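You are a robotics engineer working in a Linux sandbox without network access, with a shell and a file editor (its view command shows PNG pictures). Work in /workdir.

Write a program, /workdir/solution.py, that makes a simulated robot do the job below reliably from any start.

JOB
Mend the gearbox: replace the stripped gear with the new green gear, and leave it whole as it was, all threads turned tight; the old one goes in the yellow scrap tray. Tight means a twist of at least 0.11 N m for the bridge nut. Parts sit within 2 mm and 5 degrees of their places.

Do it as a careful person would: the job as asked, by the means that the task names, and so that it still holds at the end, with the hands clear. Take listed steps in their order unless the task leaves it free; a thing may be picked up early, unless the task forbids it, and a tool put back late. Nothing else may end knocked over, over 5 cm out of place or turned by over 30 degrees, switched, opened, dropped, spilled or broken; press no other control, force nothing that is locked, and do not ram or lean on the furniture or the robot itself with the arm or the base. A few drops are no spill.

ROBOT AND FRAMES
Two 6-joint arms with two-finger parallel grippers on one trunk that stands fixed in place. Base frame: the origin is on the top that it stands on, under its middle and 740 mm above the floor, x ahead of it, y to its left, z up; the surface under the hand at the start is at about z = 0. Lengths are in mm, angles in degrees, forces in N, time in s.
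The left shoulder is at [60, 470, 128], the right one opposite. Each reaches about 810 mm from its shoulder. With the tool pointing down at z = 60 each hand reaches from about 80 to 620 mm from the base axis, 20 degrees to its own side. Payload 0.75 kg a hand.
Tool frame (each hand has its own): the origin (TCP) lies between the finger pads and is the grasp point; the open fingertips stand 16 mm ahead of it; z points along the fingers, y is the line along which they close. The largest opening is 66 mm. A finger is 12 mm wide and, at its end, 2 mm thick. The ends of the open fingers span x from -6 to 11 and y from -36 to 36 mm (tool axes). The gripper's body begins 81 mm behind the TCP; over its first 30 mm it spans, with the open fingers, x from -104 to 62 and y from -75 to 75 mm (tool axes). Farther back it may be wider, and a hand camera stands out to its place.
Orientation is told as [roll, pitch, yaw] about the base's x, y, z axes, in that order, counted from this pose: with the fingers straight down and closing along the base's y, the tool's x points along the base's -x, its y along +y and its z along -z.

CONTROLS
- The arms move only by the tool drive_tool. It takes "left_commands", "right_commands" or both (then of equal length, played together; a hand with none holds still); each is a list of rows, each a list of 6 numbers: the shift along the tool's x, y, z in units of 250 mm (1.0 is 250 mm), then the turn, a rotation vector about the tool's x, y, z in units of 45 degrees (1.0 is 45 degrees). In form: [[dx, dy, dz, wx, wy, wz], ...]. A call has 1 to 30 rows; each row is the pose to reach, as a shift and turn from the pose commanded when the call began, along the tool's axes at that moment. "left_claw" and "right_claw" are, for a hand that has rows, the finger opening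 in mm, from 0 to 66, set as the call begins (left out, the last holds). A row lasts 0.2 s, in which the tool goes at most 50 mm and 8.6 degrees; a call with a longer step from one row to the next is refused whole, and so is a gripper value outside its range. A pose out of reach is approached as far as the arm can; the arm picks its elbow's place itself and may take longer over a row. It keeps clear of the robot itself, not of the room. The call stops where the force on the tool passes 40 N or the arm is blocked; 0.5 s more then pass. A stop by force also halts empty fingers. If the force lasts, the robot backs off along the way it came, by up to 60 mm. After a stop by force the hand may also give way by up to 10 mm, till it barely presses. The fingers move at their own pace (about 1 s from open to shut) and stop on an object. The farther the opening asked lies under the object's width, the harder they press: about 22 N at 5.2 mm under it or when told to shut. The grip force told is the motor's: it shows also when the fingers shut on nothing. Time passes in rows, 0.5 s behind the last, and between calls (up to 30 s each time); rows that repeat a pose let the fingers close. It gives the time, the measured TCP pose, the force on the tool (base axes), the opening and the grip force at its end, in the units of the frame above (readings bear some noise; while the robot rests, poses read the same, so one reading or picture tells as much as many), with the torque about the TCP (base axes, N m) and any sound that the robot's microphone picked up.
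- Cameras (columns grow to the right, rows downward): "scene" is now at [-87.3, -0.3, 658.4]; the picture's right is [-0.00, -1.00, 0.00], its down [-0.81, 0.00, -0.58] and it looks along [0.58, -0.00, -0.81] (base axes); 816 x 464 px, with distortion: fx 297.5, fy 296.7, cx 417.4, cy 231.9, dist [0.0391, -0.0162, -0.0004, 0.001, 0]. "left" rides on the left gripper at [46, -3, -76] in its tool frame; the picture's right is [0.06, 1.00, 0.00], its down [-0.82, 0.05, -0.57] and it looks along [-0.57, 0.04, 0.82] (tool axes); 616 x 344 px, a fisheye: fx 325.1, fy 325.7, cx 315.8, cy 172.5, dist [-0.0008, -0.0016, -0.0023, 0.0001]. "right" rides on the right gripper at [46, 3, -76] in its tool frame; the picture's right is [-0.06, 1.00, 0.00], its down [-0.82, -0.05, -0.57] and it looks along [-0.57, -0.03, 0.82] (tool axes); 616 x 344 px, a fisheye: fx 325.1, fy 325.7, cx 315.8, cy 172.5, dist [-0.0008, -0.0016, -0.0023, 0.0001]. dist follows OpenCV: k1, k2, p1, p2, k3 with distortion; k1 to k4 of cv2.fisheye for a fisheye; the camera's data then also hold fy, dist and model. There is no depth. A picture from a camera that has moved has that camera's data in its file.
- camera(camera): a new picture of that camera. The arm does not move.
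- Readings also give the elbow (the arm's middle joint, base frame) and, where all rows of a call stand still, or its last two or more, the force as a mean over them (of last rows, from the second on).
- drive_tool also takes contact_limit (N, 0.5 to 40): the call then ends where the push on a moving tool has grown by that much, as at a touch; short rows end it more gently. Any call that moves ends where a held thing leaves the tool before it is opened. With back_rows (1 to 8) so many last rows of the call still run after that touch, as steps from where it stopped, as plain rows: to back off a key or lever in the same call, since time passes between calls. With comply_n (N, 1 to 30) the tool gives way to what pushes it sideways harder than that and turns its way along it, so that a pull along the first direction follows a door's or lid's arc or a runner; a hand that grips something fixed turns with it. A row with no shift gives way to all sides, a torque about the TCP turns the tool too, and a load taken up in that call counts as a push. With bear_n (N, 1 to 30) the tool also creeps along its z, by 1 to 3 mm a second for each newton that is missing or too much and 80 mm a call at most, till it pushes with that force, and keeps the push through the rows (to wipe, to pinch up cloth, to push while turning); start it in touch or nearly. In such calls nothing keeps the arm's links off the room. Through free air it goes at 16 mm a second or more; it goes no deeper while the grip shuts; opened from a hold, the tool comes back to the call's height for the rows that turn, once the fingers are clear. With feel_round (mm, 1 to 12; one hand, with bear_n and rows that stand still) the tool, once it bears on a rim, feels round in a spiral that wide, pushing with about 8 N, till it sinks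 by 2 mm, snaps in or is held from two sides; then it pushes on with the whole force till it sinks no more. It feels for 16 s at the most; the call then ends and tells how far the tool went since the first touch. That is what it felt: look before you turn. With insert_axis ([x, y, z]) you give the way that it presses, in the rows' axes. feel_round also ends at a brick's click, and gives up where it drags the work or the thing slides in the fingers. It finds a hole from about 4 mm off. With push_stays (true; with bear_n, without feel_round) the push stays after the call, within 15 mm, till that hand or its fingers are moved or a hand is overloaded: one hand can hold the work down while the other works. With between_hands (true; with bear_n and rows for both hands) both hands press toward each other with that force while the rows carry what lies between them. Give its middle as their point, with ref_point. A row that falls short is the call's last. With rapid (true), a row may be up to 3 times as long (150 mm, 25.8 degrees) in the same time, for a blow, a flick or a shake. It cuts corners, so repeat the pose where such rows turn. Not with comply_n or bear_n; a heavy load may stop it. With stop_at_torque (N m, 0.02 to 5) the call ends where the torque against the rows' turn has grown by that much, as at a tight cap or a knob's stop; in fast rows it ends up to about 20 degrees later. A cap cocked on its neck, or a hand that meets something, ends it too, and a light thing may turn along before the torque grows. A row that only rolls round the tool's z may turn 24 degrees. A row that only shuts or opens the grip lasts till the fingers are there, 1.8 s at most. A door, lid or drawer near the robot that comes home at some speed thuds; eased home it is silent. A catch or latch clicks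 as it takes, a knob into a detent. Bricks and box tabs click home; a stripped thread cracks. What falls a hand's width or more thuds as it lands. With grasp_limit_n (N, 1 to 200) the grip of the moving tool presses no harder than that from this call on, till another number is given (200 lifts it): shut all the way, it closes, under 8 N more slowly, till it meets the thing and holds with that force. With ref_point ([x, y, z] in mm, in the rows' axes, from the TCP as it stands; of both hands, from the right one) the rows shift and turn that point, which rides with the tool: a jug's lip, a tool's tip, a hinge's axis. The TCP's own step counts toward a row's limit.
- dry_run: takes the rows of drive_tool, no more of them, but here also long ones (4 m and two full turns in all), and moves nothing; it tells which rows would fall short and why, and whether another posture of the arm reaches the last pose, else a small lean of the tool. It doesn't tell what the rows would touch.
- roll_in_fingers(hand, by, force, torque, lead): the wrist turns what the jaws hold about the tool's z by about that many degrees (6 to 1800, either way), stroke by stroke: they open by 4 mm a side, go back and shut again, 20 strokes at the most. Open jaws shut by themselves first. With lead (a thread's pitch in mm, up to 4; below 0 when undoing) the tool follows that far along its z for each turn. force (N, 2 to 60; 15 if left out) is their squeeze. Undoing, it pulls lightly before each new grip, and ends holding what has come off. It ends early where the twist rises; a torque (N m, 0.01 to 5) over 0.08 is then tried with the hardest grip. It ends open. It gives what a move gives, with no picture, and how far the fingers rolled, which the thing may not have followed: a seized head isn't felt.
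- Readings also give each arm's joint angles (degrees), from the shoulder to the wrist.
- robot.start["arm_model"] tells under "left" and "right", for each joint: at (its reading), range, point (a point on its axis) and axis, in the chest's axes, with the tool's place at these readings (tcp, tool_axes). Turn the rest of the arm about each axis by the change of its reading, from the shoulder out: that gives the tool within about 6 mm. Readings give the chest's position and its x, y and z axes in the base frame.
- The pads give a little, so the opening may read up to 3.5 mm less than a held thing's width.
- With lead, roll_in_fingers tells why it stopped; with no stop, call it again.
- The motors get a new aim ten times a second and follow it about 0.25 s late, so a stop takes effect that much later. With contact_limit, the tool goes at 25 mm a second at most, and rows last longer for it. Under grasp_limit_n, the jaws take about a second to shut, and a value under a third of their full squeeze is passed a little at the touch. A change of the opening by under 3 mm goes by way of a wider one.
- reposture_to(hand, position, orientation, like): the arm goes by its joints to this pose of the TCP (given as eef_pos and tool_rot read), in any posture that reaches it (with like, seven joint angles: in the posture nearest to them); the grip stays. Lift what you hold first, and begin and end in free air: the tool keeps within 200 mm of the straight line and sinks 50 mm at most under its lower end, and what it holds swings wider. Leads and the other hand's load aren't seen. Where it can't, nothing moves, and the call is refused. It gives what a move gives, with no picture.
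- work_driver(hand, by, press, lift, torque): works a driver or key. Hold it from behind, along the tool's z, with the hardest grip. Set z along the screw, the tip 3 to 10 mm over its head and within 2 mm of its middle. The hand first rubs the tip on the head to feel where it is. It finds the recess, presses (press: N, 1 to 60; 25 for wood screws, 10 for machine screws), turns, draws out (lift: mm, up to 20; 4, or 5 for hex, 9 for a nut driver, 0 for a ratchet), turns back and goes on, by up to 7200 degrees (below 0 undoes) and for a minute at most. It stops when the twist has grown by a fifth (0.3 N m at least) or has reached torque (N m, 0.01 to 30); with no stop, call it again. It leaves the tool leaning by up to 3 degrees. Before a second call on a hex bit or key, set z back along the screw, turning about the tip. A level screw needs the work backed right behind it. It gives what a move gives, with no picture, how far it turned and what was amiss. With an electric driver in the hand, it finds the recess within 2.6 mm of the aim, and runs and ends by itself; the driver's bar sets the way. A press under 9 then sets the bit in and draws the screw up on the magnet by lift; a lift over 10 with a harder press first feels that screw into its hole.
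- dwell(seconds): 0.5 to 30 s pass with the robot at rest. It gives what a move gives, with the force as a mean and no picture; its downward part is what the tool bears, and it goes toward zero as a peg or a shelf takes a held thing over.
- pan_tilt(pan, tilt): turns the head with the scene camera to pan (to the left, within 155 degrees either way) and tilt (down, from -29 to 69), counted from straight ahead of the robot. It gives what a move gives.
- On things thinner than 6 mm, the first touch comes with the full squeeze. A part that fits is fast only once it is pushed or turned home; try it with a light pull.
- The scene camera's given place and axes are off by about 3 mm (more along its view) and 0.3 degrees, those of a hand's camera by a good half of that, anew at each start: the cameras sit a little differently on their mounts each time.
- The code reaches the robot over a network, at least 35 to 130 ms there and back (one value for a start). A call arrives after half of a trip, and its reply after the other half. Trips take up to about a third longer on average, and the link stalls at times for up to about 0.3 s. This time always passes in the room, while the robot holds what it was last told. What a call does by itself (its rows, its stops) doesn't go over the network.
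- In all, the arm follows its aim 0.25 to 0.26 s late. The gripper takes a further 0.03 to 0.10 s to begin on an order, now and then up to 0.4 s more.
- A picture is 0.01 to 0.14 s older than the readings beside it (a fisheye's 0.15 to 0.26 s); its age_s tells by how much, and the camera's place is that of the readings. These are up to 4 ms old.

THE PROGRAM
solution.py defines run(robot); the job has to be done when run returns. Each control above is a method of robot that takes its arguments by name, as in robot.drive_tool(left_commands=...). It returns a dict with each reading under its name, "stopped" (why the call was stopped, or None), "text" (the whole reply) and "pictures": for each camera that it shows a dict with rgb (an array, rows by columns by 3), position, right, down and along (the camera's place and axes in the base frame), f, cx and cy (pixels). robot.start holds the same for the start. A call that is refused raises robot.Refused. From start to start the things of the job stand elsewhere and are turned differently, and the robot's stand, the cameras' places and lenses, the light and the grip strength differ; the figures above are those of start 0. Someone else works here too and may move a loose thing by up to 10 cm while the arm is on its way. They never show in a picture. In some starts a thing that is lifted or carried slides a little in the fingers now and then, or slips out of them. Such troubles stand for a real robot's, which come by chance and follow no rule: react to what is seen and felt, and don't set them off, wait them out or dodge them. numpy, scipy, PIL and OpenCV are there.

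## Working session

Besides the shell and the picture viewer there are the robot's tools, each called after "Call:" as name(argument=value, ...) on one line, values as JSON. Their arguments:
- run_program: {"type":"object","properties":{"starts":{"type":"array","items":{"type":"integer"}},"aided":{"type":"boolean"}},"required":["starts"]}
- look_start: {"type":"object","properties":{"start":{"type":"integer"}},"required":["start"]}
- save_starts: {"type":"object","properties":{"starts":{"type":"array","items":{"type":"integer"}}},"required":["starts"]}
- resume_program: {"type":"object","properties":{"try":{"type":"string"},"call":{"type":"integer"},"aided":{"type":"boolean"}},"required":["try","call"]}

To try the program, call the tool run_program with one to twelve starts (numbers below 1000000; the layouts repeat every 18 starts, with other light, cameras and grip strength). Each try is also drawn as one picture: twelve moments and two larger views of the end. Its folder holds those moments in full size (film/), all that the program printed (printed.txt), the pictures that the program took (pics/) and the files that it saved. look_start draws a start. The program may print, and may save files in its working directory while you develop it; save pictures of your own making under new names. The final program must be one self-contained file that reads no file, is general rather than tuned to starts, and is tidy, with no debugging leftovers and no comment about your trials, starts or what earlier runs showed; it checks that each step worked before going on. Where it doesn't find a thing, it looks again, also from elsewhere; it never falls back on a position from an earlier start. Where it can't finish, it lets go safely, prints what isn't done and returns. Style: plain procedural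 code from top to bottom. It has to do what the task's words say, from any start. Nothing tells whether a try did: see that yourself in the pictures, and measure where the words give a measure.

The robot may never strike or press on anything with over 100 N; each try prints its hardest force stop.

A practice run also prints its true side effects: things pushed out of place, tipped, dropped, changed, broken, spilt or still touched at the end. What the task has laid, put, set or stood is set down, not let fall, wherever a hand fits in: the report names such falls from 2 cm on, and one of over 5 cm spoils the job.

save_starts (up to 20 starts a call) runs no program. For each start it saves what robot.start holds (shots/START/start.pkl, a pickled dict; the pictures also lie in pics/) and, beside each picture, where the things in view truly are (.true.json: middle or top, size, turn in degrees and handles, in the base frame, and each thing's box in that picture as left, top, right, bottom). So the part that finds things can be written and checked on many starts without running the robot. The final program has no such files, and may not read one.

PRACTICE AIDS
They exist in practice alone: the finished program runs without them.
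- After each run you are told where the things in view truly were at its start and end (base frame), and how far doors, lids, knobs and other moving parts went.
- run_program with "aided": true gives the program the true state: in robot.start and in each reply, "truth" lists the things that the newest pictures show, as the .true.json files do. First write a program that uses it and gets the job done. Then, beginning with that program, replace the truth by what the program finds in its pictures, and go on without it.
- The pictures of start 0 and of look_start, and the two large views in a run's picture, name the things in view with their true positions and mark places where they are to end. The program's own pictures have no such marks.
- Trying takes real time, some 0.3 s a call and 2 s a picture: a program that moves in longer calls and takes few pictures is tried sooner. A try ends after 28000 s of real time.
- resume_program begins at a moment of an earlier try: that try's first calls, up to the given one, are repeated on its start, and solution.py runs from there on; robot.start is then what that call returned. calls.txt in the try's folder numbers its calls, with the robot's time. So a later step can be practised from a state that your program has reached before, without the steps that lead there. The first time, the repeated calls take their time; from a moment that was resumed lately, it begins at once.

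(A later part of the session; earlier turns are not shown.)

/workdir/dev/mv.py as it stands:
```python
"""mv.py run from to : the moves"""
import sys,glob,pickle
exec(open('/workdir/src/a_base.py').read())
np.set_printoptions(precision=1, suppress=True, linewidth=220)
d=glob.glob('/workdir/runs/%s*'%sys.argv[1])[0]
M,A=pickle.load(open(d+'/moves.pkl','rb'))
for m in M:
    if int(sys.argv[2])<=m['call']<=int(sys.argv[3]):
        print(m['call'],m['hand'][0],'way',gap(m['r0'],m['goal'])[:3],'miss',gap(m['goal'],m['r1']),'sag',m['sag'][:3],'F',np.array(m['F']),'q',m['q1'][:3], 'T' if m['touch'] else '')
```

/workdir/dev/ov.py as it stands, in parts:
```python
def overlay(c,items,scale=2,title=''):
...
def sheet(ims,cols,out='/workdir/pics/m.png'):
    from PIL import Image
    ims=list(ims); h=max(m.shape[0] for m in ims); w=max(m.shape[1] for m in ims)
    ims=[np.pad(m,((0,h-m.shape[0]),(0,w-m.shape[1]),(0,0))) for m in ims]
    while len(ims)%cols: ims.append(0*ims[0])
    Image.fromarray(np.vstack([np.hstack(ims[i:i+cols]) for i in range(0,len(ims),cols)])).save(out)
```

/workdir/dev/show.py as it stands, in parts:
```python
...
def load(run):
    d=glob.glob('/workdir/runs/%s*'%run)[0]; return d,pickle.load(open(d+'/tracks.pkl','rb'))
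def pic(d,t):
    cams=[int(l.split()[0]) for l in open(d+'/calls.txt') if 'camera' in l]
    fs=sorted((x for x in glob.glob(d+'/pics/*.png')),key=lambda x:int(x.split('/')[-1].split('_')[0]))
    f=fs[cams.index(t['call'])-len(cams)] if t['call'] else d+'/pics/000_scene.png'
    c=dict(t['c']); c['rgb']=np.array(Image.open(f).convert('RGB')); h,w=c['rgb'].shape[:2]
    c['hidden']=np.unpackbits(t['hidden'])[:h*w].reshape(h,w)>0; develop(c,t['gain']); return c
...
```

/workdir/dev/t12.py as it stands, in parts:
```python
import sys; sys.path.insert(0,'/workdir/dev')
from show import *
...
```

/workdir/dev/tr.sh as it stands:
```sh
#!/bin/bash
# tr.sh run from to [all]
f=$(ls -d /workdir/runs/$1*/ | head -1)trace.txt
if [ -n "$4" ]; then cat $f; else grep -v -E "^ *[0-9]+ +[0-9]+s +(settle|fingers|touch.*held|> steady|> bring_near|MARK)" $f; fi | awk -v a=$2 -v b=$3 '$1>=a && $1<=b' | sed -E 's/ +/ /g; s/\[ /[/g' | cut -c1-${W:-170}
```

```bash
cd /workdir && for s in 0 12 15 16; do echo "=== $s"; awk '/STEP 7/{p=1} p' runs/024_start$s/trace.txt | grep -E "lower|inspect|sight|TRUE.*nut|let_go.*26" | grep -v "sight.*42" | sed -E 's/ +/ /g; s/\[ /[/g; s/Mz [-0-9.]+ //; s/(blue|white|green|stripped) gear[^;]*;?//g; s/(bearing bridge|output pulley|gearbox frame)[^;]*;?//g' | cut -c1-150 | head -44; done
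```

```text
=== 0
 391 534s TRUE bridge nut [-89, -144, 49] y67 t0
 391 534s inspect right -> True 1.00/27 off [-0.2 0.4 0.5 -0.1 0.1 -0.3]
 395 538s TRUE bridge nut [-88, 139, 24] y56 t0; bridge nut [-1, -88, 114] y67 t1
 395 538s inspect right -> True 0.78/18 off [-0.3 0.7 -0.2 -0. 0.1 -0.3]
 395 538s sight right -> True 0.87/118 err [6.2 7.6 -0.1 -1.2 -1.1 2.4]
 398 541s TRUE bridge nut [2, -91, 105] y68 t0
 398 541s inspect right -> True 1.00/26 off [-0.1 1.1 -0.7 0. 0.1 -0.4]
 398 541s sight right -> True 0.90/93 err [6.1 7.3 -0.3 -1.2 -1. 2.4]
 403 547s lower right 89.0 4.0 -> 94.59 [5.4 -87.4 114.9] tilt[-0.1 -0.7] yaw 89.6 F[-1.4 -0.1 12.9] w 17.6 held [5.6 -88.3 94.6][0.7 -0.2 0. ]
 409 554s lower right 88.6 0.0 0.0 0.0 -> 90.20 [0.5 -88.9 110.5] tilt[-0.1 -0.1] yaw 89.5 F[-0.4 0.5 9.2] w 17.6 held [0.7 -90. 90.2][0. -0.2 -0.1]
 410 556s lower right 86.0 -> 90.09 [0.5 -88.9 110.4] tilt[-0.1 -0.2] yaw 89.4 F[0.4 -0.5 12. ] w 17.6 held [0.7 -90. 90.1][0.2 -0.2 -0.2]
 411 557s let_go right 26.5 -> [-0.1 -89.4 108.8] tilt[0. 0.] yaw 89.4 F[0.5 0.2 -0.3] w 26.6
 413 558s TRUE   bridge nut [-88, 139, 24] y56 t0; bridge nut [0, -90, 96] y67 t0
 413 558s sight right -> True 0.84/200 err [5.7 6.8 -0.6 -1.1 -1.2 2.3]
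 454 624s TRUE   bridge nut [0, -90, 93] y-51 t0
 454 624s sight right -> True 0.82/222 err [5.1 7.2 0.1 -0.7 -0.9 2.3]
 456 625s TRUE bridge nut [-88, 139, 24] y56 t0
 456 625s sight right -> True 0.76/175 err [5.2 7.3 0.5 -0.7 -0.7 2.2]
 494 687s TRUE    bridge nut [0, -89, 91] y29 t0; 
 514 706s TRUE bridge nut [-87, 142, 49] y60 t2
 514 706s inspect left -> True 1.00/30 off [-0.2 -3.1 1.9 -0.5 0. -0.2]
 518 711s TRUE bridge nut [-86, 141, 50] y60 t2
 518 711s sight right -> True 0.74/169 err [4.4 3.8 -0.3 -0.8 -1.7 2. ]
 524 717s TRUE bridge nut [-86, 140, 51] y60 t2; bridge nut [0, -89, 91] y29 t0
 524 717s sight right -> True 0.71/98 err [3.3 5.4 -0.6 -0.4 -1.7 2.1]
 530 725s TRUE  bridge nut [5, 91, 118] y60 t2
 530 725s inspect left -> True 0.76/22 off [-0.3 -3. 1.3 -0.5 0. -0.3]
 530 725s sight left -> True 0.65/128 err [4.9 1.5 0.1 0.7 -3.1 -4.9]
 535 729s TRUE bridge nut [5, 91, 104] y61 t1
 535 729s inspect left -> True 0.96/27 off [-0.2 -2.5 0.6 -0.4 0. -0.5]
 535 729s sight left -> True 0.71/75 err [6.2 0.8 0.3 1.8 -2.1 -5.4]
 540 736s lower left 89.0 4.0 -> 95.49 [5.7 88.7 117.1] tilt[-0.4 0.3] yaw -90.4 F[-0.3 -1.3 10.6] w 17.6 held [5.7 86.1 95.5][0.6 -1.1 -179.9]
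 546 743s lower left 89.5 0.0 0.0 0.0 -> 91.85 [0.4 90.7 113.5] tilt[0. -0.6] yaw -90.7 F[0. -0.2 6.6] w 17.6 held [0.2 88.5 91.9][0.1 -0.3 179.8]
 547 745s lower left 86.0 -> 90.96 [0.3 91.1 112.6] tilt[0. -0.3] yaw -90.7 F[1.7 -3.4 1.5] w 17.6 held [0.1 88.8 91. ][0.1 0.2 179.8]
 548 746s let_go left 26.5 -> [-0.2 91.4 112.7] tilt[0.1 -0.4] yaw -90.7 F[-0.5 0.1 -0.7] w 26.6
 550 747s TRUE   bridge nut [1, 90, 96] y63 t0; bridge nut [1, -90, 91] y29 t0;  
 550 747s sight left -> True 0.64/110 err [6.1 1. -0.8 1.7 -2.1 -5.3]
 624 871s TRUE    bridge nut [1, 90, 91] y34 t0; bridge nut [0, -90, 91] y29 t0;  
 635 883s inspect left -> True 0.76/157 off [-1.6 -0.5 -1.5 0.2 0.4 -0.5]
 644 900s inspect left -> True 0.51/104 off [-1.5 -0.2 -1.6 0.7 0.4 -0.3]
=== 12
 337 482s TRUE bridge nut [-88, -139, 50] y92 t0
 337 482s inspect right -> True 1.00/32 off [-0.2 -0.1 0.9 0.1 0. 0.8]
 341 486s TRUE bridge nut [-87, 161, 24] y79 t0; bridge nut [-1, -92, 113] y93 t0
 341 486s inspect right -> True 0.96/27 off [-0.2 0.2 0.2 0. 0. 0.8]
 341 486s sight right -> True 0.85/155 err [-2.5 1.1 0.9 -1.5 -1. 2.3]
 343 488s TRUE bridge nut [4, -90, 105] y92 t0
 343 488s inspect right -> True 0.96/26 off [-0.2 0.3 0.1 -0. 0. 0.9]
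 343 488s sight right -> True 0.73/79 err [-2.6 0.9 0.6 -1.6 -1. 2.2]
 347 493s lower right 89.0 4.0 -> 95.03 [5. -88.1 116.1] tilt[-0.3 -0.3] yaw 90.9 F[2. 1.1 11.7] w 18.9 held [5.3 -88.3 95. ][0.3 -0.3 0. ]
 353 500s lower right 89.0 0.0 0.0 0.0 -> 90.43 [-0.2 -90. 111.5] tilt[0.1 0.3] yaw 90.8 F[0.4 -0.5 4.6] w 18.9 held [0. -90.4 90.4][-0.3 0.1 -0.1]
 354 501s lower right 86.0 -> 90.43 [-0.2 -90. 111.5] tilt[-0.1 0. ] yaw 90.8 F[0. 0.4 10.6] w 18.9 held [0.1 -90.3 90.4][0. -0.1 -0.1]
 355 502s let_go right 26.5 -> [-2. -91.3 109.5] tilt[0.4 0.5] yaw 90.8 F[-0.8 -2.2 -1.7] w 26.7
 357 503s TRUE  bridge nut [-87, 161, 24] y79 t0; bridge nut [0, -90, 96] y93 t0
 357 503s sight right -> True 0.68/156 err [-2.3 1.2 0.4 -1.7 -0.9 2.3]
 419 604s TRUE   bridge nut [0, -90, 91] y60 t0; 
 427 611s TRUE bridge nut [-87, 161, 24] y79 t0
 439 622s TRUE bridge nut [-88, 161, 49] y74 t0
 439 622s inspect left -> True 1.00/30 off [0.3 -2.4 0.2 -0.5 -0. -0.1]
 443 627s TRUE bridge nut [-88, 160, 50] y73 t0; bridge nut [0, -90, 91] y60 t0
 443 627s sight right -> True 0.80/181 err [-7.3 3. -1.7 -0.9 -1.9 3.4]
 446 629s TRUE bridge nut [-87, 160, 51] y73 t0
 446 629s sight right -> True 0.73/113 err [-7.6 4. -1. -0.5 -2.1 3.8]
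 453 637s TRUE  bridge nut [0, 92, 115] y73 t0; 
 453 637s inspect left -> True 0.92/23 off [0.1 -1.9 -0.6 -0.4 -0. -0.2]
 453 637s sight left -> True 0.80/95 err [-3.9 2. -0.3 -1. 0.8 0.5]
 456 640s TRUE bridge nut [4, 90, 105] y73 t1; bridge nut [0, -90, 91] y60 t0
 456 640s inspect left -> True 0.86/24 off [0.3 -1.6 -1. -0.4 -0. -0.4]
 456 640s sight left -> True 0.77/69 err [-4.1 1.8 -0.6 -1. 0.7 0.5]
 461 646s lower left 89.0 4.0 -> 94.73 [4.1 90.3 114.7] tilt[-0.3 0.1] yaw -90.4 F[-0.6 0.1 9.8] w 17.7 held [4.5 88.6 94.7][0.5 -0.8 -180. ]
 464 650s lower left 88.7 0.0 0.0 0.0 -> 90.11 [-0.2 91.7 110.1] tilt[-0.2 -0.4] yaw -90.5 F[-0.7 1.7 4. ] w 17.7 held [0.2 90.2 90.1][-0.3 0. 179.9]
 465 652s lower left 86.0 -> 90.11 [-0.2 91.7 110.1] tilt[-0.2 -0.3] yaw -90.5 F[-0.2 1.5 7.8] w 17.7 held [0.2 90.1 90.1][-0.3 0.1 179.9]
 466 652s let_go left 26.5 -> [0.3 91.8 109.4] tilt[-0.3 -0.4] yaw -90.5 F[1.9 -1. -0.7] w 26.7
 469 654s TRUE  bridge nut [0, 90, 96] y72 t0; 
 469 654s sight left -> True 0.63/149 err [-3.4 1.3 0.2 -1. 0.5 0.6]
 537 770s TRUE    bridge nut [0, 91, 91] y32 t0; bridge nut [-1, -89, 91] y60 t0;  
 551 783s inspect left -> True 0.68/134 off [-1.7 0.1 -1.1 -0.5 0.5 -2.3]
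 560 800s inspect left -> False 0.50/100 off [-1.7 0.1 -1.1 -0.5 0.5 -2.3]
=== 15
 398 561s TRUE bridge nut [-90, -142, 50] y76 t1
 398 561s inspect right -> True 1.00/31 off [-0.1 -0.4 0.6 -0.1 -0.2 0.1]
 402 565s TRUE bridge nut [-2, -90, 111] y77 t1
 402 565s inspect right -> True 0.72/18 off [-0.3 0.1 -0.6 -0. -0.2 0.2]
 402 565s sight right -> True 0.79/159 err [4.6 -2. 2.5 0.5 2.7 1.5]
 405 568s TRUE bridge nut [-87, 138, 24] y71 t0; bridge nut [4, -88, 103] y77 t0
 405 568s inspect right -> True 0.95/21 off [-0.2 0.5 -1.2 -0. -0.2 0.2]
 405 568s sight right -> True 0.78/79 err [4.9 -1.8 1.9 0.4 2.8 1.5]
 410 574s lower right 89.0 4.0 -> 95.88 [3.9 -89.7 115.7] tilt[-0.3 -0.1] yaw 90.3 F[-2.2 -2.1 9. ] w 17.6 held [4.2 -90.2 95.9][0.2 -0.1 0. ]
 416 581s lower right 89.9 0.0 0.0 0.0 -> 95.28 [0.1 -87.3 115.1] tilt[-0.4 -0.2] yaw 90.4 F[0.7 0. 11.1] w 17.6 held [0.5 -87.7 95.3][0.3 -0.2 0.2]
 417 583s lower right 89.9 0.0 2.0 0.0 -> 95.27 [0.2 -87.1 115.1] tilt[-0.4 -0.3] yaw 90.4 F[-0.4 -1.7 7.4] w 17.6 held [0.6 -87.5 95.3][0.4 -0.2 0.2]
 418 584s lower right 89.9 1.7 1.3 0.0 -> 95.28 [0.3 -86.9 115.1] tilt[-0.6 -0.2] yaw 90.2 F[-1.8 -0.6 9.4] w 17.6 held [0.7 -87.3 95.3][0.3 -0.4 0. ]
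 419 586s lower right 89.9 2.2 -0.5 0.0 -> 95.17 [0.5 -86.7 115. ] tilt[-0.4 -0.5] yaw 90.5 F[0.7 2.9 10.2] w 17.6 held [0.9 -87. 95.2][0.6 -0.2 0.3]
 420 588s lower right 89.9 1.0 -2.2 0.0 -> 95.27 [0.4 -86.8 115.1] tilt[-0.6 -0.8] yaw 90.6 F[0.8 4.4 8.2] w 17.6 held [0.8 -87. 95.3][0.9 -0.4 0.4]
 421 590s lower right 89.9 -1.1 -2.3 0.0 -> 95.27 [0.3 -87.3 115.1] tilt[-0.7 -0.8] yaw 90.5 F[1.4 5.5 7.5] w 17.6 held [0.8 -87.5 95.3][0.9 -0.5 0.3]
 422 591s lower right 89.9 -2.7 -0.6 0.0 -> 95.48 [-0.4 -87.9 115.3] tilt[-1. -0.7] yaw 90.4 F[-0.2 -0.9 4.8] w 17.6 held [0.2 -88.2 95.5][0.8 -0.8 0.
 423 593s lower right 89.9 -2.2 1.8 0.0 -> 95.38 [-0.5 -87.7 115.2] tilt[-0.8 -0.3] yaw 90.2 F[-2.2 -4.6 5.4] w 17.6 held [0. -88.1 95.4][0.4 -0.6 0. 
 424 594s lower right 89.9 0.1 3.0 0.0 -> 95.38 [0.1 -86. 115.2] tilt[-0.6 -0.3] yaw 90.2 F[-2.5 -3.7 4.5] w 17.6 held [0.5 -86.4 95.4][0.4 -0.4 0. ]
 425 596s lower right 89.9 2.5 1.9 0.0 -> 95.27 [0.4 -85.8 115.1] tilt[-0.4 -0.5] yaw 90.4 F[-2.2 -0.7 7.9] w 17.6 held [0.8 -86.1 95.3][0.6 -0.2 0.2]
 426 598s lower right 89.9 3.2 -0.8 0.0 -> 95.27 [1.1 -85.5 115.1] tilt[-0.4 -0.7] yaw 90.5 F[-0.7 0.3 10. ] w 17.6 held [1.5 -85.8 95.3][0.8 -0.2 0.3
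 427 600s lower right 89.9 1.4 -3.2 0.0 -> 95.48 [0.9 -87.2 115.3] tilt[-0.7 -0.6] yaw 90.7 F[3.3 4.7 3.8] w 17.6 held [1.4 -87.5 95.5][0.6 -0.5 0.5]
 428 602s lower right 89.9 -1.7 -3.2 0.0 -> 92.48 [-0.3 -91.5 112.3] tilt[-0.7 -0.2] yaw 90.5 F[4. 3.1 -0.4] w 17.6 held [0.2 -91.9 92.5][0.3 -0.5 0.3
 429 604s lower right 86.0 -> 90.68 [1. -91.3 110.5] tilt[-0.5 -0.2] yaw 90.1 F[-5.7 -8.5 6.5] w 17.6 held [1.4 -91.7 90.7][0.3 -0.3 -0.1]
 430 605s let_go right 26.5 -> [0.8 -90.4 108.4] tilt[-0.3 -0.1] yaw 90.1 F[1.1 0.9 -0.4] w 26.6
 432 606s TRUE  bridge nut [0, -90, 96] y67 t0
 432 606s sight right -> True 0.76/187 err [4. -2.6 0.3 0.4 2.9 1.2]
 494 708s TRUE     bridge nut [-87, 138, 24] y71 t0; bridge nut [1, -90, 91] y38 t0; 
 516 729s TRUE bridge nut [-87, 139, 49] y68 t2
 516 729s inspect left -> True 1.00/27 off [0.1 1.1 -1.1 0.3 -0.1 0.2]
 520 734s TRUE bridge nut [-86, 138, 50] y68 t1
 520 734s sight right -> True 0.83/206 err [11.2 -4.3 8. 2.2 0.2 0.8]
 525 739s TRUE bridge nut [-86, 138, 51] y68 t1; bridge nut [1, -90, 91] y38 t0
 525 739s sight right -> True 0.65/84 err [11.8 -2. 6.9 2.4 0.1 0.5]
 532 747s TRUE bridge nut [0, 94, 114] y68 t1
 532 747s inspect left -> True 0.82/18 off [0.1 1.6 -2.1 0.4 -0.1 0.2]
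 532 747s sight left -> True 0.51/55 err [3.9 7.1 0.8 0.7 0.8 -0.9]
 537 751s TRUE bridge nut [6, 89, 104] y69 t2
 537 751s inspect left -> True 0.95/21 off [0.1 2. -2.8 0.4 -0.1 0.4]
 541 757s lower left 89.0 4.0 -> 96.53 [4. 87. 114.8] tilt[0. 0.9] yaw -89.7 F[2. -1.4 11.2] w 17.6 held [4.1 88.7 96.5][-0.3 0.7 179.9]
 547 764s lower left 90.5 0.0 0.0 0.0 -> 96.54 [-1.4 87.3 114.8] tilt[-0.1 0.8] yaw -89.6 F[-0.2 -0.5 8.8] w 17.6 held [-1.3 89.1 96.5][0.4 -0.6 -180.
 548 766s lower left 90.5 0.0 2.0 0.0 -> 96.52 [-1.3 87.3 114.8] tilt[-0.3 1.3] yaw -89.8 F[2.1 -4.1 9.4] w 17.6 held [-1.1 88.9 96.5][-0.7 1.3 179.8]
 549 768s lower left 90.5 1.7 1.3 0.0 -> 96.62 [-1.2 87.5 114.9] tilt[-0.3 1.3] yaw -89.8 F[-2.4 2.5 2.5] w 17.6 held [-1. 89.1 96.6][-0.7 1.3 179.8]
 550 769s lower left 90.5 2.2 -0.5 0.0 -> 96.73 [-0.4 86.6 115. ] tilt[-0.1 1. ] yaw -89.7 F[-4.4 4.7 2.3] w 17.6 held [-0.3 88.3 96.7][-0.4 0.9 179.9
 551 771s lower left 90.5 1.0 -2.2 0.0 -> 96.73 [0.2 86.2 115. ] tilt[-0.1 0.9] yaw -89.7 F[-3.8 6. 2.5] w 17.6 held [0.3 87.9 96.7][-0.4 0.7 179.9]
=== 16
 380 536s TRUE bridge nut [-108, -141, 49] y69 t1
 380 536s inspect right -> True 1.00/29 off [-0.2 -2. 0.7 0. -0. -0.1]
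 384 540s TRUE bridge nut [-88, 139, 24] y92 t0; bridge nut [1, -92, 114] y67 t1
 384 540s inspect right -> True 0.52/13 off [-0.5 -1.8 0. 0. 0. -0.1]
 384 540s sight right -> True 0.71/141 err [6.6 -1.6 1.2 -3.7 -0.9 -1.1]
 386 541s TRUE bridge nut [3, -89, 103] y67 t1
 386 541s inspect right -> True 0.89/24 off [-0.3 -1.1 -0.7 0.1 0. -0.2]
 386 541s sight right -> True 0.67/94 err [6.8 -1.5 0.5 -3.8 -0.7 -1. ]
 391 548s lower right 89.0 4.0 -> 95.25 [5.5 -90.3 115.5] tilt[-0.5 -0.5] yaw 89.9 F[-1.2 0. 11. ] w 17.5 held [6. -89. 95.3][0.5 -0.5 0.1]
 397 555s lower right 89.3 0.0 0.0 0.0 -> 90.84 [0.4 -91.4 111.1] tilt[-0.1 0.1] yaw 89.8 F[1.4 0.6 4.8] w 17.5 held [0.7 -90.3 90.8][-0.1 -0.1 0. ]
 398 557s lower right 86.0 -> 90.74 [0.4 -91.3 111. ] tilt[-0.1 0. ] yaw 89.8 F[0. -1.1 11.1] w 17.5 held [0.7 -90.2 90.7][0. -0.1 0. ]
 399 558s let_go right 26.5 -> [-0.1 -92.4 110.1] tilt[0. 0.3] yaw 89.8 F[-0.5 0. -0.6] w 26.7
 402 560s TRUE  bridge nut [-88, 139, 24] y92 t0; bridge nut [0, -89, 96] y68 t0; 
 402 560s sight right -> True 0.64/166 err [7. -1.3 0.4 -3.8 -0.6 -1. ]
 472 671s TRUE  bridge nut [0, -90, 91] y37 t0; 
 480 679s TRUE bridge nut [-88, 139, 24] y92 t0
```

```bash
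cd /workdir && python3 dev/show.py 024_start8 376 378 415 559 -c 4 -s 2.2 -w 200; python3 dev/mv.py 024_start8 373 388
```

```text
373 r way [-0.  -0.  79.2] miss [-1.7 -0.5 -1.1  0.1 -0.1  0.1] sag [ 0.2 -0.1  0.4] F [ 0.2 -0.6 -2.7] q [ 63.5   2.8 103.8] 
375 r way [  1.7   1.9 -12.9] miss [ 1.   0.8  0.4 -0.  -0.   0. ] sag [0.8 0.1 0.8] F [0.3 0.8 1.1] q [56.  19.5 82.5] 
377 r way [  3.8   2.8 -11.6] miss [-0.6 -0.8 -0.9 -0.1  0.4 -0. ] sag [ 0.5 -0.2  0.7] F [-2.9 -4.3 -1.2] q [56.  22.3 80.7] 
379 r way [-0.7  0.7  1.8] miss [ 0.7 -1.2 -1.4 -0.3  0.1  0. ] sag [0.7 0.1 1. ] F [ 1.5  1.4 -2.2] q [56.  22.3 80.6] 
380 r way [-0.7  1.2  1.4] miss [-0.2 -1.  -1.1 -0.3  0.3 -0.1] sag [0.4 0.5 1.5] F [ 0.6  0.4 -1.6] q [56.  22.2 80.6] 
381 r way [0.2 1.  1.1] miss [ 0.  -0.6 -1.1 -0.1  0.2 -0.2] sag [0.5 0.9 1.9] F [ 1.1  1.2 -1.9] q [56.  22.2 80.6] 
382 r way [-0.   0.6  1.1] miss [ 0.7 -0.5 -0.6 -0.1 -0.1  0. ] sag [0.4 1.1 2.3] F [ 0.6  1.3 -2. ] q [56.1 22.2 80.6] 
383 r way [-0.7  0.5 -9.4] miss [ 1.8  1.9  3.6  0.3 -0.4 -0.1] sag [0.2 1.2 2.5] F [0.3 0.4 5.9] q [56.1 22.6 81.1] T
384 r way [-1.8 -1.9  4. ] miss [ 0.3  0.5 -1.1 -0.1  0.1 -0.1] sag [0.2 1.2 2.5] F [ 0.3  0.7 -3.4] q [56.1 22.5 80.6] 
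385 r way [-4.3 -0.5  1.1] miss [ 0.7  1.7  1.7  0.4 -0.1 -0.1] sag [0.1 1.1 2.9] F [ 3.7  4.2 -0.8] q [56.5 21.7 81.3] 
386 r way [-0.7 -1.7 -1.7] miss [-0.4 -0.2  1.5 -0.   0.1 -0.1] sag [-0.2  0.5  2.3] F [ 1.3  1.1 -0.5] q [56.5 21.7 81.4] 
387 r way [ 0.4  0.2 -1.5] miss [ 0.3  0.5  0.7  0.1 -0.2 -0.1] sag [-0.1  0.6  1.8] F [0.4 0.6 1.7] q [56.6 21.7 81.5] 
388 r way [-0.3 -0.5 -0.7] miss [-1.5 -0.4 -1.1 -0.3  0.3 -0.1] sag [-0.2  0.4  1.5] F [-1.7 -3.1  0.5] q [56.6 21.9 81.5] 
```

View /workdir/pics/m.png

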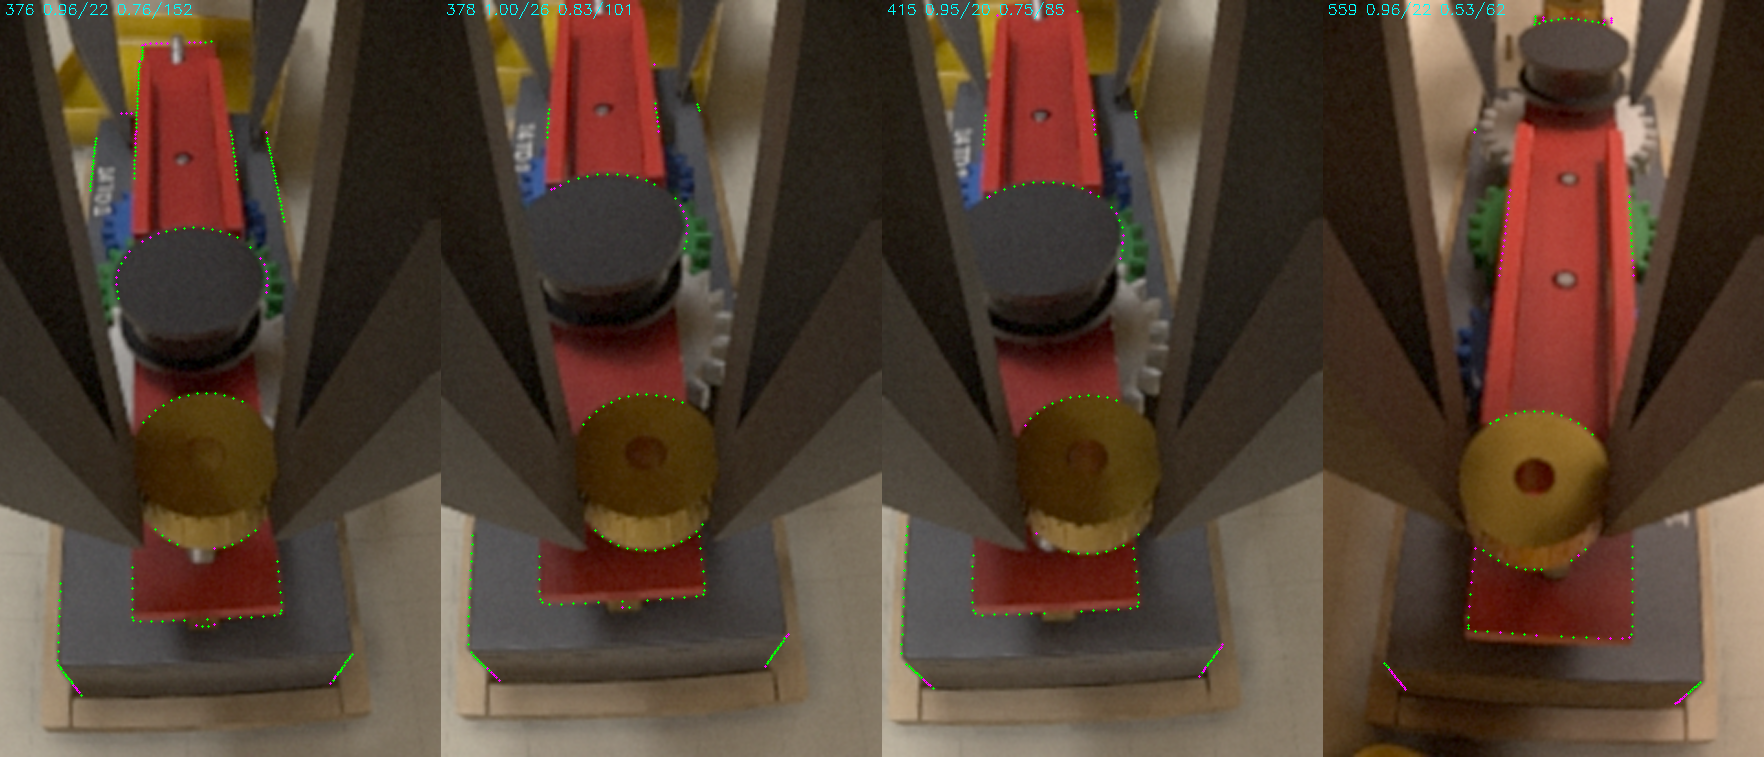

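```bash
cd /workdir && for s in 0 8 12 15 16; do echo "=== $s"; awk '/STEP 5/{p=1} /STEP 7/{p=0} p' runs/024_start$s/trace.txt | grep -E "lower|inspect|pulley_rise|feel_in|let_go" | sed -E 's/ +/ /g; s/\[ /[/g; s/Mz [-0-9.]+ //; s/ \[[-0-9. ]+\] tilt\[[-0-9. ]+\] yaw [-0-9.]+//; s/ right//; s/^ ?[0-9]+ [0-9]+s //' | cut -c1-120 ; done
```

```text
=== 0
inspect -> True 0.86/184 off [0. 0.2 0.2 0.6 0.2 0.2]
inspect -> True 0.88/140 off [0.1 0.5 0.5 1.5 0.2 0.2]
inspect -> True 0.81/118 off [0.1 0.6 0.5 1.8 0.2 0.3]
> feel_in 84.5 9.0
lower 75.5 0.0 0.0 0.0 -> 75.74 F[-0.5 2.4 2.6] w 50.0 held [0. -6.1 75.7][0.2 -0.2 0.2]
lower 50.0 -> 53.55 F[-0.9 -1. 9.9] w 50.0 held [0.3 -5.4 53.6][0.4 0. 0. ]
let_go 66.0 -> F[-0.8 1.3 -0.8] w 65.9
inspect -> True 0.83/83 off [0.1 -1.7 -1.3 0.4 -0. 0. ]
inspect -> True 0.75/67 off [0. -1.8 -1.4 0.1 -0. 0. ]
inspect -> True 0.71/62 off [0.1 -1.6 -0.9 0.4 0. -0. ]
> feel_in 110.0 9.0
lower 101.0 0.0 0.0 0.0 -> 101.4 F[0.7 0.3 1.4] w 25.6 held [0.7 0.3 101.4][0. 0. -0.3]
inspect -> True 0.75/60 off [0.7 -2.4 -1.2 0.2 0.2 -0.4]
> feel_in 95.0 9.0
lower 86.0 -0.0 0.0 0.0 -> 89.20 F[-1.9 0. 5.7] w 25.6 held [0.9 1.6 89.2][0.2 -0.2 -0.2]
lower 76.0 -> 89.15 F[-2.5 -4.5 16.5] w 25.6 held [1. 2. 89.2][0.8 -0.4 -0.1]
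let_go 44.0 -> F[-0.1 0. -2.4] w 43.6
pulley_rise -> 6.9 1.00/35
lower 73.0 -> 74.94 F[0.4 1.1 5.9] w 25.6 held [0.3 0.8 74.9][0.2 -0.3 0.1]
let_go 44.0 -> F[-0.3 2.7 -0.7] w 43.6
pulley_rise -> -0.1 0.20/7
=== 8
inspect -> True 0.80/168 off [0.1 2.4 0.1 -0.1 0.1 -0.2]
inspect -> True 0.80/128 off [0.2 2.6 0.3 0.3 0.1 -0.2]
inspect -> True 0.75/104 off [0.1 2.6 0.2 0.3 0. -0.2]
> feel_in 84.5 9.0
lower 75.5 0.0 0.0 0.0 -> 77.12 F[0.9 -0.5 3.3] w 49.5 held [0.2 -6.8 77.1][0.1 0. 0.2]
lower 50.0 -> 73.93 F[-0.8 -4. 12.1] w 49.5 held [0.8 -6.7 73.9][0.4 -0.2 0. ]
lower 50.0 -> 53.82 F[-0.4 -3. 9.2] w 49.5 held [0.9 -7.5 53.8][0.1 0. 3.8]
let_go 66.0 -> F[1.5 3. -0.4] w 66.0
inspect -> True 0.84/82 off [0.2 1.6 1.6 0.7 0.4 0. ]
inspect -> True 0.84/62 off [-0. 1.3 1.7 0.5 0.4 0.1]
inspect -> True 0.85/73 off [0. 1.1 1.3 0.3 0.4 0.1]
> feel_in 110.0 9.0
lower 101.0 0.0 0.0 0.0 -> 101.4 F[-0.9 -0.5 -0.1] w 25.4 held [0. 0.3 101.5][0.2 0. 0. ]
inspect -> True 0.85/62 off [-0.1 1.4 0.6 -0.2 0.3 0.1]
> feel_in 95.0 9.0
lower 86.0 -0.0 0.0 0.0 -> 88.20 F[1.9 -0.5 5.9] w 25.4 held [1. -0.2 88.2][0. -0.2 0. ]
lower 76.0 -> 87.18 F[-0.3 -6.2 13.9] w 25.4 held [1.3 -0.2 87.2][0.4 -0.3 0. ]
let_go 44.0 -> F[0.3 0.8 -1.2] w 44.6
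pulley_rise -> 7.4 1.00/37
lower 73.0 -> 81.16 F[-0.9 -3.4 12.9] w 25.4 held [0.4 0.8 81.2][0.3 0. 0. ]
let_go 44.0 -> F[-2. -1.5 -2.3] w 44.6
pulley_rise -> -4.3 0.19/7
=== 12
inspect -> True 0.53/111 off [0.3 0.2 -2.4 0.2 -0.1 0.3]
inspect -> True 0.76/112 off [0.3 0.6 -2.4 1.3 -0.1 0.1]
inspect -> True 0.80/109 off [0.3 0.4 -2.6 0.6 -0.1 0.2]
> feel_in 84.5 9.0
lower 75.5 0.0 0.0 0.0 -> 76.15 F[-0.1 -0.3 1.3] w 49.5 held [-0.6 -6.8 76.2][0.2 -0.2 0.2]
lower 50.0 -> 53.87 F[-0.5 0. 7.6] w 49.5 held [-0.4 -6.2 53.9][0.5 0. 0. ]
let_go 66.0 -> F[2.9 4.1 -0.2] w 65.4
inspect -> True 0.68/63 off [0.3 -1. -1.3 0.8 -0.2 -0. ]
inspect -> True 0.75/50 off [0.8 -1.3 -1.5 0.8 -0.1 -0.4]
inspect -> True 0.76/62 off [0.5 -0.7 -0.3 1.7 -0. -0.2]
> feel_in 110.0 9.0
lower 101.0 0.0 0.0 0.0 -> 103.7 F[0.1 -0.4 1.3] w 25.5 held [1.2 -0.6 103.8][0.1 -0.1 -0.2]
inspect -> True 0.83/59 off [0.5 -0.9 -0.7 1.5 -0. -0.2]
> feel_in 95.0 9.0
lower 86.0 -0.0 0.0 0.0 -> 86.99 F[-3.3 -3.4 -0.8] w 25.5 held [-0.2 -0.5 87. ][0. -0.3 0. ]
lower 76.0 -> 80.81 F[-0.8 -0.1 6.1] w 25.5 held [0.3 0.1 80.8][0.5 -0.2 0.2]
let_go 44.0 -> F[2. 2.3 -0.4] w 44.4
pulley_rise -> -1.0 0.30/11
=== 15
inspect -> True 0.59/122 off [-0.1 -0.5 -2.5 -0.8 0.2 -0.2]
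inspect -> True 0.71/104 off [0. -0.1 2.6 0.3 0.2 -0.4]
inspect -> True 0.75/116 off [0.1 -0.3 4.6 0.9 0.1 -0.2]
> feel_in 84.5 9.0
lower 75.5 0.0 0.0 0.0 -> 79.65 F[1.2 2.4 1.6] w 49.8 held [0.8 -6.7 79.7][0.5 -0.5 -0.4]
lower 50.0 -> 54.05 F[1.9 2.6 2.4] w 49.8 held [0.5 -6. 54.1][0.5 -0.3 0. ]
let_go 66.0 -> F[2. 2.8 0. ] w 65.8
inspect -> True 0.89/85 off [0. -0.2 -0.1 0.4 0.1 0.2]
inspect -> True 0.81/63 off [-0.3 -0.2 0.6 0.7 -0.1 0.5]
inspect -> True 0.67/60 off [-0.5 -0.2 0.5 0.8 -0.1 0.6]
> feel_in 110.0 9.0
lower 101.0 0.0 0.0 0.0 -> 102.8 F[1.1 1.5 1.1] w 25.5 held [-0.6 -0.1 102.9][0. 0. 0.3]
inspect -> True 0.68/56 off [-0.4 0. 0.3 0.6 -0.2 0.6]
> feel_in 95.0 9.0
lower 86.0 -0.0 0.0 0.0 -> 86.54 F[2.4 1.8 -1.7] w 25.5 held [1. -0.4 86.5][-0.2 0.1 -0.1]
lower 76.0 -> 81.09 F[0.2 -0.7 9.6] w 25.5 held [1. 0.4 81.1][0.5 -0.1 -0.2]
let_go 44.0 -> F[0.3 1. -1.1] w 43.7
pulley_rise -> 0.3 0.94/33
=== 16
inspect -> True 0.68/145 off [0.3 0.2 0.8 -0.1 -0.1 0.1]
inspect -> True 0.59/98 off [0.3 0.6 1. 1.1 -0.2 0.4]
inspect -> True 0.66/96 off [0.2 0.7 0.7 1.6 -0.2 0.3]
> feel_in 84.5 9.0
lower 75.5 0.0 0.0 0.0 -> 76.59 F[-0.4 1.6 0.3] w 49.8 held [-0.5 -6. 76.6][0.1 0.1 0.1]
lower 50.0 -> 53.61 F[0.3 1.8 6.1] w 49.8 held [0.2 -5.8 53.6][0.4 -0.1 -0.3]
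let_go 66.0 -> F[0.4 0.5 0. ] w 65.7
inspect -> True 0.74/69 off [0. -0.7 0.2 -0.4 0.1 -0. ]
inspect -> True 0.69/62 off [-0.3 -0.6 0.9 0.1 -0. 0.2]
inspect -> True 0.72/62 off [-0.5 -0.5 1.4 0.4 -0.2 0.3]
> feel_in 110.0 9.0
lower 101.0 0.0 0.0 0.0 -> 102.2 F[0.3 -0.7 0.2] w 25.4 held [0.2 -0.6 102.2][0. -0.1 0.1]
inspect -> True 0.74/60 off [0.2 -1. 0.7 -0.3 -0.2 -0.1]
> feel_in 95.0 9.0
lower 86.0 -0.0 0.0 0.0 -> 87.63 F[-0.5 0.8 0.9] w 25.4 held [0.2 0.7 87.6][0.3 -0.1 -0.3]
lower 76.0 -> 85.30 F[-1.6 -2.1 13.1] w 25.4 held [1. 0.7 85.3][0.6 -0.5 -0.1]
let_go 44.0 -> F[0.1 0.1 -2.2] w 43.6
pulley_rise -> 6.9 0.95/35
lower 73.0 -> 80.54 F[-1.7 -5. 14.3] w 25.4 held [0.9 0.6 80.5][0.2 -0.3 0. ]
let_go 44.0 -> F[1. 1.5 -1.4] w 43.6
pulley_rise -> -0.1 0.16/6
```

```bash
cd /workdir && for h in left right; do echo $h; grep -h " sight $h" runs/024_*/trace.txt | sed -E 's/.*-> (True|False) ([0-9.]+)\/([0-9]+).*/\2\/\3/' | sort -n | head -32 | tr '\n' ' '; echo; done; echo inspect; grep -h " inspect " runs/024_*/trace.txt | sed -E 's/.*-> (True|False) ([0-9.]+)\/([0-9]+).*/\2\/\3/' | sort -n | head -20 | tr '\n' ' '; echo; echo locate;  grep -h " locate " runs/024_*/trace.txt | sed -E 's/.*locate (left|right) ([a-z ]+) [0-9.]+ -> (True|False) ([0-9.]+)\/([0-9]+).*/\4\/\5:\2/' | sort -n | head -30 | tr '\n' ' '; echo; W=170 dev/tr.sh 024_start0 608 660; cat dev/t10.py
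```

```text
left
0.27/75 0.27/85 0.29/80 0.32/76 0.46/97 0.49/122 0.51/104 0.51/118 0.51/42 0.51/55 0.53/62 0.56/120 0.60/104 0.62/152 0.63/149 0.64/110 0.65/128 0.65/141 0.67/143 0.71/174 0.71/75 0.72/182 0.75/192 0.76/65 0.77/69 0.78/66 0.80/74 0.80/95 0.82/98 0.83/106 0.83/176 0.84/102 
right
0.50/71 0.51/93 0.52/95 0.53/72 0.54/134 0.54/83 0.54/92 0.54/98 0.54/98 0.55/78 0.57/134 0.57/77 0.61/88 0.62/122 0.62/85 0.64/166 0.64/88 0.65/84 0.66/114 0.67/103 0.67/94 0.67/94 0.68/102 0.68/156 0.69/114 0.69/151 0.70/81 0.70/97 0.71/141 0.71/71 0.71/98 0.72/164 
inspect
0.50/100 0.51/104 0.52/13 0.53/111 0.56/117 0.59/122 0.59/98 0.60/96 0.61/89 0.62/95 0.65/102 0.66/105 0.66/96 0.67/123 0.67/60 0.68/134 0.68/145 0.68/56 0.68/63 0.68/63 
locate
0.00/0:new gear 0.12/16:old gear 0.20/36:old gear 0.22/18:old gear 0.27/11:old gear 0.58/77:tray 0.58/93:new gear 0.61/162:old gear 0.66/177:old gear 0.67/85:tray 0.68/180:old gear 0.69/185:old gear 0.70/184:new gear 0.70/188:new gear 0.70/191:old gear 0.70/193:old gear 0.70/38:left nut 0.72/193:old gear 0.72/38:left nut 0.72/41:left nut 0.73/204:old gear 0.73/41:left nut 0.74/194:old gear 0.74/199:new gear 0.74/39:left nut 0.74/40:left nut 0.74/40:left nut 0.74/79:tray 0.75/196:old gear 0.75/198:new gear 
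 608 843s REPLY ['stopped in row 8 (left hand): the torque grew by the amount asked; the commanded pose is now the measured one']
 608 846s stroke left left nut -1.0 -> stopp [-3.1 90.7 106. ] tilt[0.2 -0.2] yaw -34.9 F[-1.7 2. 0.3] Mz -0.13 w 17.6
 609 846s spin -2.5 [-3. 90.6 106. ] tilt[0.3 -0.1] yaw -36.3 F[-1.3 2.9 0.6] Mz 0.18 w 17.6
 610 848s spin -2.5 [-3. 90.6 106. ] tilt[0.2 -0.2] yaw -38.8 F[-1.2 1. 1.1] Mz 0.23 w 17.6
 611 848s spin -2.5 [-3.1 90.7 106. ] tilt[0.2 -0.2] yaw -41.3 F[-2.3 3. 0.8] Mz 0.21 w 17.6
 612 850s spin -2.5 [-3.2 90.8 105.9] tilt[0.3 -0.2] yaw -44.1 F[-2.4 1.2 5.8] Mz 0.18 w 17.6
 613 850s spin -2.5 [-3.3 91.2 105.9] tilt[0.3 -0.2] yaw -46.5 F[-1.2 1.7 6.3] Mz 0.22 w 17.6
 614 852s spin -2.5 [-3.1 91.5 105.7] tilt[0.3 -0.2] yaw -48.7 F[-1.4 2.7 3.5] Mz 0.32 w 17.6
 617 855s STEP 9 scrap old gear
 617 855s > rest right
 620 863s travel right -> [-3.4 -295.8 200.4] tilt[0.7 -1.3] yaw -0.3 F[-1.6 -1.6 -1.4] Mz 0.08 w 41.8
 620 863s > pick left old gear
 623 871s travel left 66.0 -> [-85.6 39.9 83.5] tilt[-11.2 9.8] yaw 135.2 F[0.8 -1.3 1.7] Mz -0.04 w 65.9
 624 871s TRUE blue gear [1, 27, 62] y-90 t0; white gear [0, -42, 77] y-84 t0; bearing bridge [0, 0, 88] y-90 t0; bridge nut [1, 90, 91] y34 t0; bridge nut [0, -90, 91] y
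 624 871s locate left old gear 35.0 -> True 0.68/180 [-85.8 42.5 16.2][0.8 0.4 -134.8]
 629 876s locate left old gear 15.0 -> True 0.70/191 [-85.3 42.1 15.8][0.8 0.6 -134.6]
 633 881s take left old gear -> [-86.9 45. 35.5] tilt[-11.1 9.6] yaw 134.9 F[-0.3 0. -0.8] Mz -0.02 w 46.8 held [-85.3 42.1 15.8][0.8 0.6 -134.6]
 635 883s TRUE stripped gear [-87, 43, 53] y-90 t0
 635 883s inspect left -> True 0.76/157 off [-1.6 -0.5 -1.5 0.2 0.4 -0.5]
 640 898s travel left -> [86.2 174.5 105.6] tilt[0.4 15.7] yaw 89.4 F[1.1 0.3 0.9] Mz -0.01 w 46.8 held [84.4 170.4 86.7][1. 0.8 179.8]
 641 898s TRUE stripped gear [84, 174, 98] y-135 t0
 641 898s locate left tray 35.0 -> True 0.74/79 [85.6 212.6 17.6][-0.3 -0.4 0.1]
 641 898s > set_down left
 643 900s travel left -> [84.7 216.6 67.6] tilt[0.6 15.4] yaw 89.5 F[-0.2 -1. 1.5] Mz 0.02 w 46.8 held [82.9 212.6 48.7][1.3 0.4 179.8]
 644 900s TRUE stripped gear [82, 216, 60] y-136 t0
 644 900s inspect left -> True 0.51/104 off [-1.5 -0.2 -1.6 0.7 0.4 -0.3]
 647 904s let_go left 59.8 -> [88.1 212.2 40.2] tilt[-0.4 16.9] yaw 90.1 F[0.7 0.4 -0.8] Mz -0.03 w 59.8
 649 906s TRUE stripped gear [80, 212, 34] y-135 t0; yellow scrap tray [80, 214, 29] y-90 t0
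 649 906s locate left old gear 35.0 -> False 0.75/9 [86.3 209.2 22.3][0. -1.6 -179.9]
 649 906s locate left old gear 25.0 -> False 0.22/18 [86.3 209.2 22.3][0. -1.6 -179.9]
 649 906s locate left old gear 25.0 -> False 0.27/11 [86.3 209.2 22.3][0. -1.6 -179.9]
 649 906s > rest left
 652 913s travel left -> [-6.8 366.6 193.2] tilt[-0.4 0.6] yaw 0.1 F[0.3 0.3 0.7] Mz 0.05 w 59.8
 652 913s > rest right
import json,pickle,time,sys
for f in ('a_base','b_shapes','c_vision','d_arm','e_look','f_job'): exec(open('/workdir/src/%s.py'%f).read())
np.set_printoptions(precision=0,suppress=True,linewidth=200)
rest=lambda h:0
for i in (6,12,14,15,16,17):
    s=pickle.load(open('/workdir/shots/%d/start.pkl'%i,'rb')); t0=time.time()
    begin(SimpleNamespace(start=s)); out='%d %s'%(i,S.box[:2,3])
    def chk(h,M,tag):
        q,ok=posture(h,M); return '' if ok else ' !%s%s'%(tag,q)
    for h in SIDE:
        L=facing(h) @ pose((0, -92, 0), turn([50, 0, 0]) @ pointing(0, 0, 90))
        out+=chk(h,raised(L,61),h+'steady')+chk(h,pose((0,25*SIDE[h],135))@L,h+'hover')+chk(h,facing(h) @ pose((0, -90, 170), pointing(0, 0, 90)),h+'first')
        if i==0: print(h,posture(h,raised(L,61)))
    for n,z in (('left nut',120),('right nut',120),('bridge',134),('new gear',103)):
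        out+=chk(PARTS[n].hand,over_seat(n,z)@PARTS[n].grasp,n)
    for name in ('left nut','right nut','bridge','old gear'):
        hand=PARTS[name].hand; S.arm[hand].steadying=False; S.arm[OTHER[hand]].steadying=True; S.fitted.discard(name); S.at.pop(name)
        wish = {'bridge': (88, -40), 'old gear': (-88, -S.box[1, 3])}.get(name, (-88, 140 * SIDE[hand]))
        M=S.at[name]=free_spot(name, wish, [hand, 'left'] if name == 'old gear' else [hand]); out+=' %s %.0f'%(M[:2,3],rotvec(M[:3,:3])[2])
    G=grasp_for('right','new gear',S.at['new gear']); out+=' new %s'%(None if G is None else rotvec(G[:3,:3])[2].round())
    if G is None:
        S.arm['left'].steadying=False; G=grasp_for('right','new gear',S.at['new gear']); L=grasp_for('left','new gear',S.at['new gear'])
        out+=' %s left %s %s'%(G is not None,L is not None,free_spot('new gear',(-88,-S.box[1,3]),['left','right'])[:2,3])
    S.at.pop('new gear'); S.arm['left'].steadying=True
    out+=str([grasp_for(h,n,S.at[n]) is not None for h,n in (('right','bridge'),('right','right nut'),('left','left nut'),('left','old gear'))])
    print(out,'%.1f'%(time.time()-t0))
```

```bash
cd /workdir && grep -E " sight .*True 0\.5[0-4]" runs/024_*/trace.txt | sed -E 's/ +/ /g; s/runs\/024_//; s/\/trace.txt//' | cut -c1-60; cat dev/ov.py; cat > dev/pick.py <<'E'
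"""pick.py run:call ... [-c cols -s scale -w width]"""
import sys,argparse
sys.path.insert(0,'/workdir/dev')
from show import *
a=argparse.ArgumentParser(); a.add_argument('what',nargs='+'); a.add_argument('-c',type=int,default=3); a.add_argument('-s',type=float,default=1.5); a.add_argument('-w',type=int,default=340); a=a.parse_args()
ims=[]
for w in a.what:
    run,n=w.split(':'); n=int(n); d,T=load(run); ts=[t for t in T if t['call']==n]; c=pic(d,ts[0]); last={}
    for t in ts: last[(len(t['shape']),t['shape'][0].colour)]=t
    m=overlay(c,[(t['shape'],t['result'][0],t['others']) for t in last.values()],a.s)
    k=max(0,int((m.shape[1]-a.w*a.s)/2)); m=np.ascontiguousarray(m[:,k:m.shape[1]-k]); cv2.putText(m,w[4:]+' '+' '.join('%.2f/%d'%t['result'][1:] for t in last.values()),(4,14),0,.5,(0,255,255)); ims.append(m)
sheet(ims,min(a.c,len(ims)))
E
```

```text
start0: 345 484s sight right -> True 0.54/92 err [ 4.8 8.6 -
start12: 323 465s sight right -> True 0.51/93 err [-2.1 2.3 
start15: 532 747s sight left -> True 0.51/55 err [ 3.9 7.1 0
start15: 537 751s sight left -> True 0.51/42 err [ 3.6 6.6 0
start16: 10 17s sight right -> True 0.54/134 err [-1.7 3.9 -
start16: 18 28s sight left -> True 0.51/118 err [ 0.8 0.4 1.
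start16: 21 31s sight left -> True 0.51/104 err [ 1. 1.4 1.2
start16: 339 490s sight right -> True 0.53/72 err [ 7.9 0.4 
start16: 341 491s sight right -> True 0.50/71 err [ 8. 0.4 -
start8: 325 452s sight right -> True 0.54/98 err [ 2.8 8.7 1
start8: 332 457s sight right -> True 0.54/83 err [ 4.1 9.5 -
start8: 345 471s sight right -> True 0.52/95 err [ 3.7 10.8 
start8: 359 485s sight right -> True 0.54/98 err [ 3.5 11.6 
start8: 559 754s sight left -> True 0.53/62 err [4.9 9.1 2.7
def overlay(c,items,scale=2,title=''):
    im=cv2.resize(np.clip(c['soft'],0,255).astype(np.uint8) if 0 else (255*(c['rgb']/255.)**.7).astype(np.uint8),None,fx=scale,fy=scale,interpolation=cv2.INTER_CUBIC)
    for shape,M,others in items:
        P,D,A,B=visible(c,shape,M,others)
        if len(P)<1: continue
        uv,n=drawn(c,M,P,D); off,w=find_edges(c,uv,n,A,B,2)
        for p,o,k in zip(uv,off,w):
            cv2.circle(im,tuple(np.rint((p+.5)*scale-.5).astype(int).tolist()),1,(0,255,0) if k>0 and abs(o)<1 else (255,0,255),-1)
    if c['model']=='fisheye': im=np.ascontiguousarray(im[::-1,::-1])
    cv2.putText(im,title,(4,14),0,.5,(0,255,255))
    return im
def sheet(ims,cols,out='/workdir/pics/m.png'):
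    from PIL import Image
    ims=list(ims); h=max(m.shape[0] for m in ims); w=max(m.shape[1] for m in ims)
    ims=[np.pad(m,((0,h-m.shape[0]),(0,w-m.shape[1]),(0,0))) for m in ims]
    while len(ims)%cols: ims.append(0*ims[0])
    Image.fromarray(np.vstack([np.hstack(ims[i:i+cols]) for i in range(0,len(ims),cols)])).save(out)
```

```bash
cd /workdir && python3 dev/pick.py 024_start0:345 024_start15:532 024_start16:10 024_start16:18 024_start16:341 024_start8:332 -c 3 -s 1.6 -w 330
```

```text
(no output)
```

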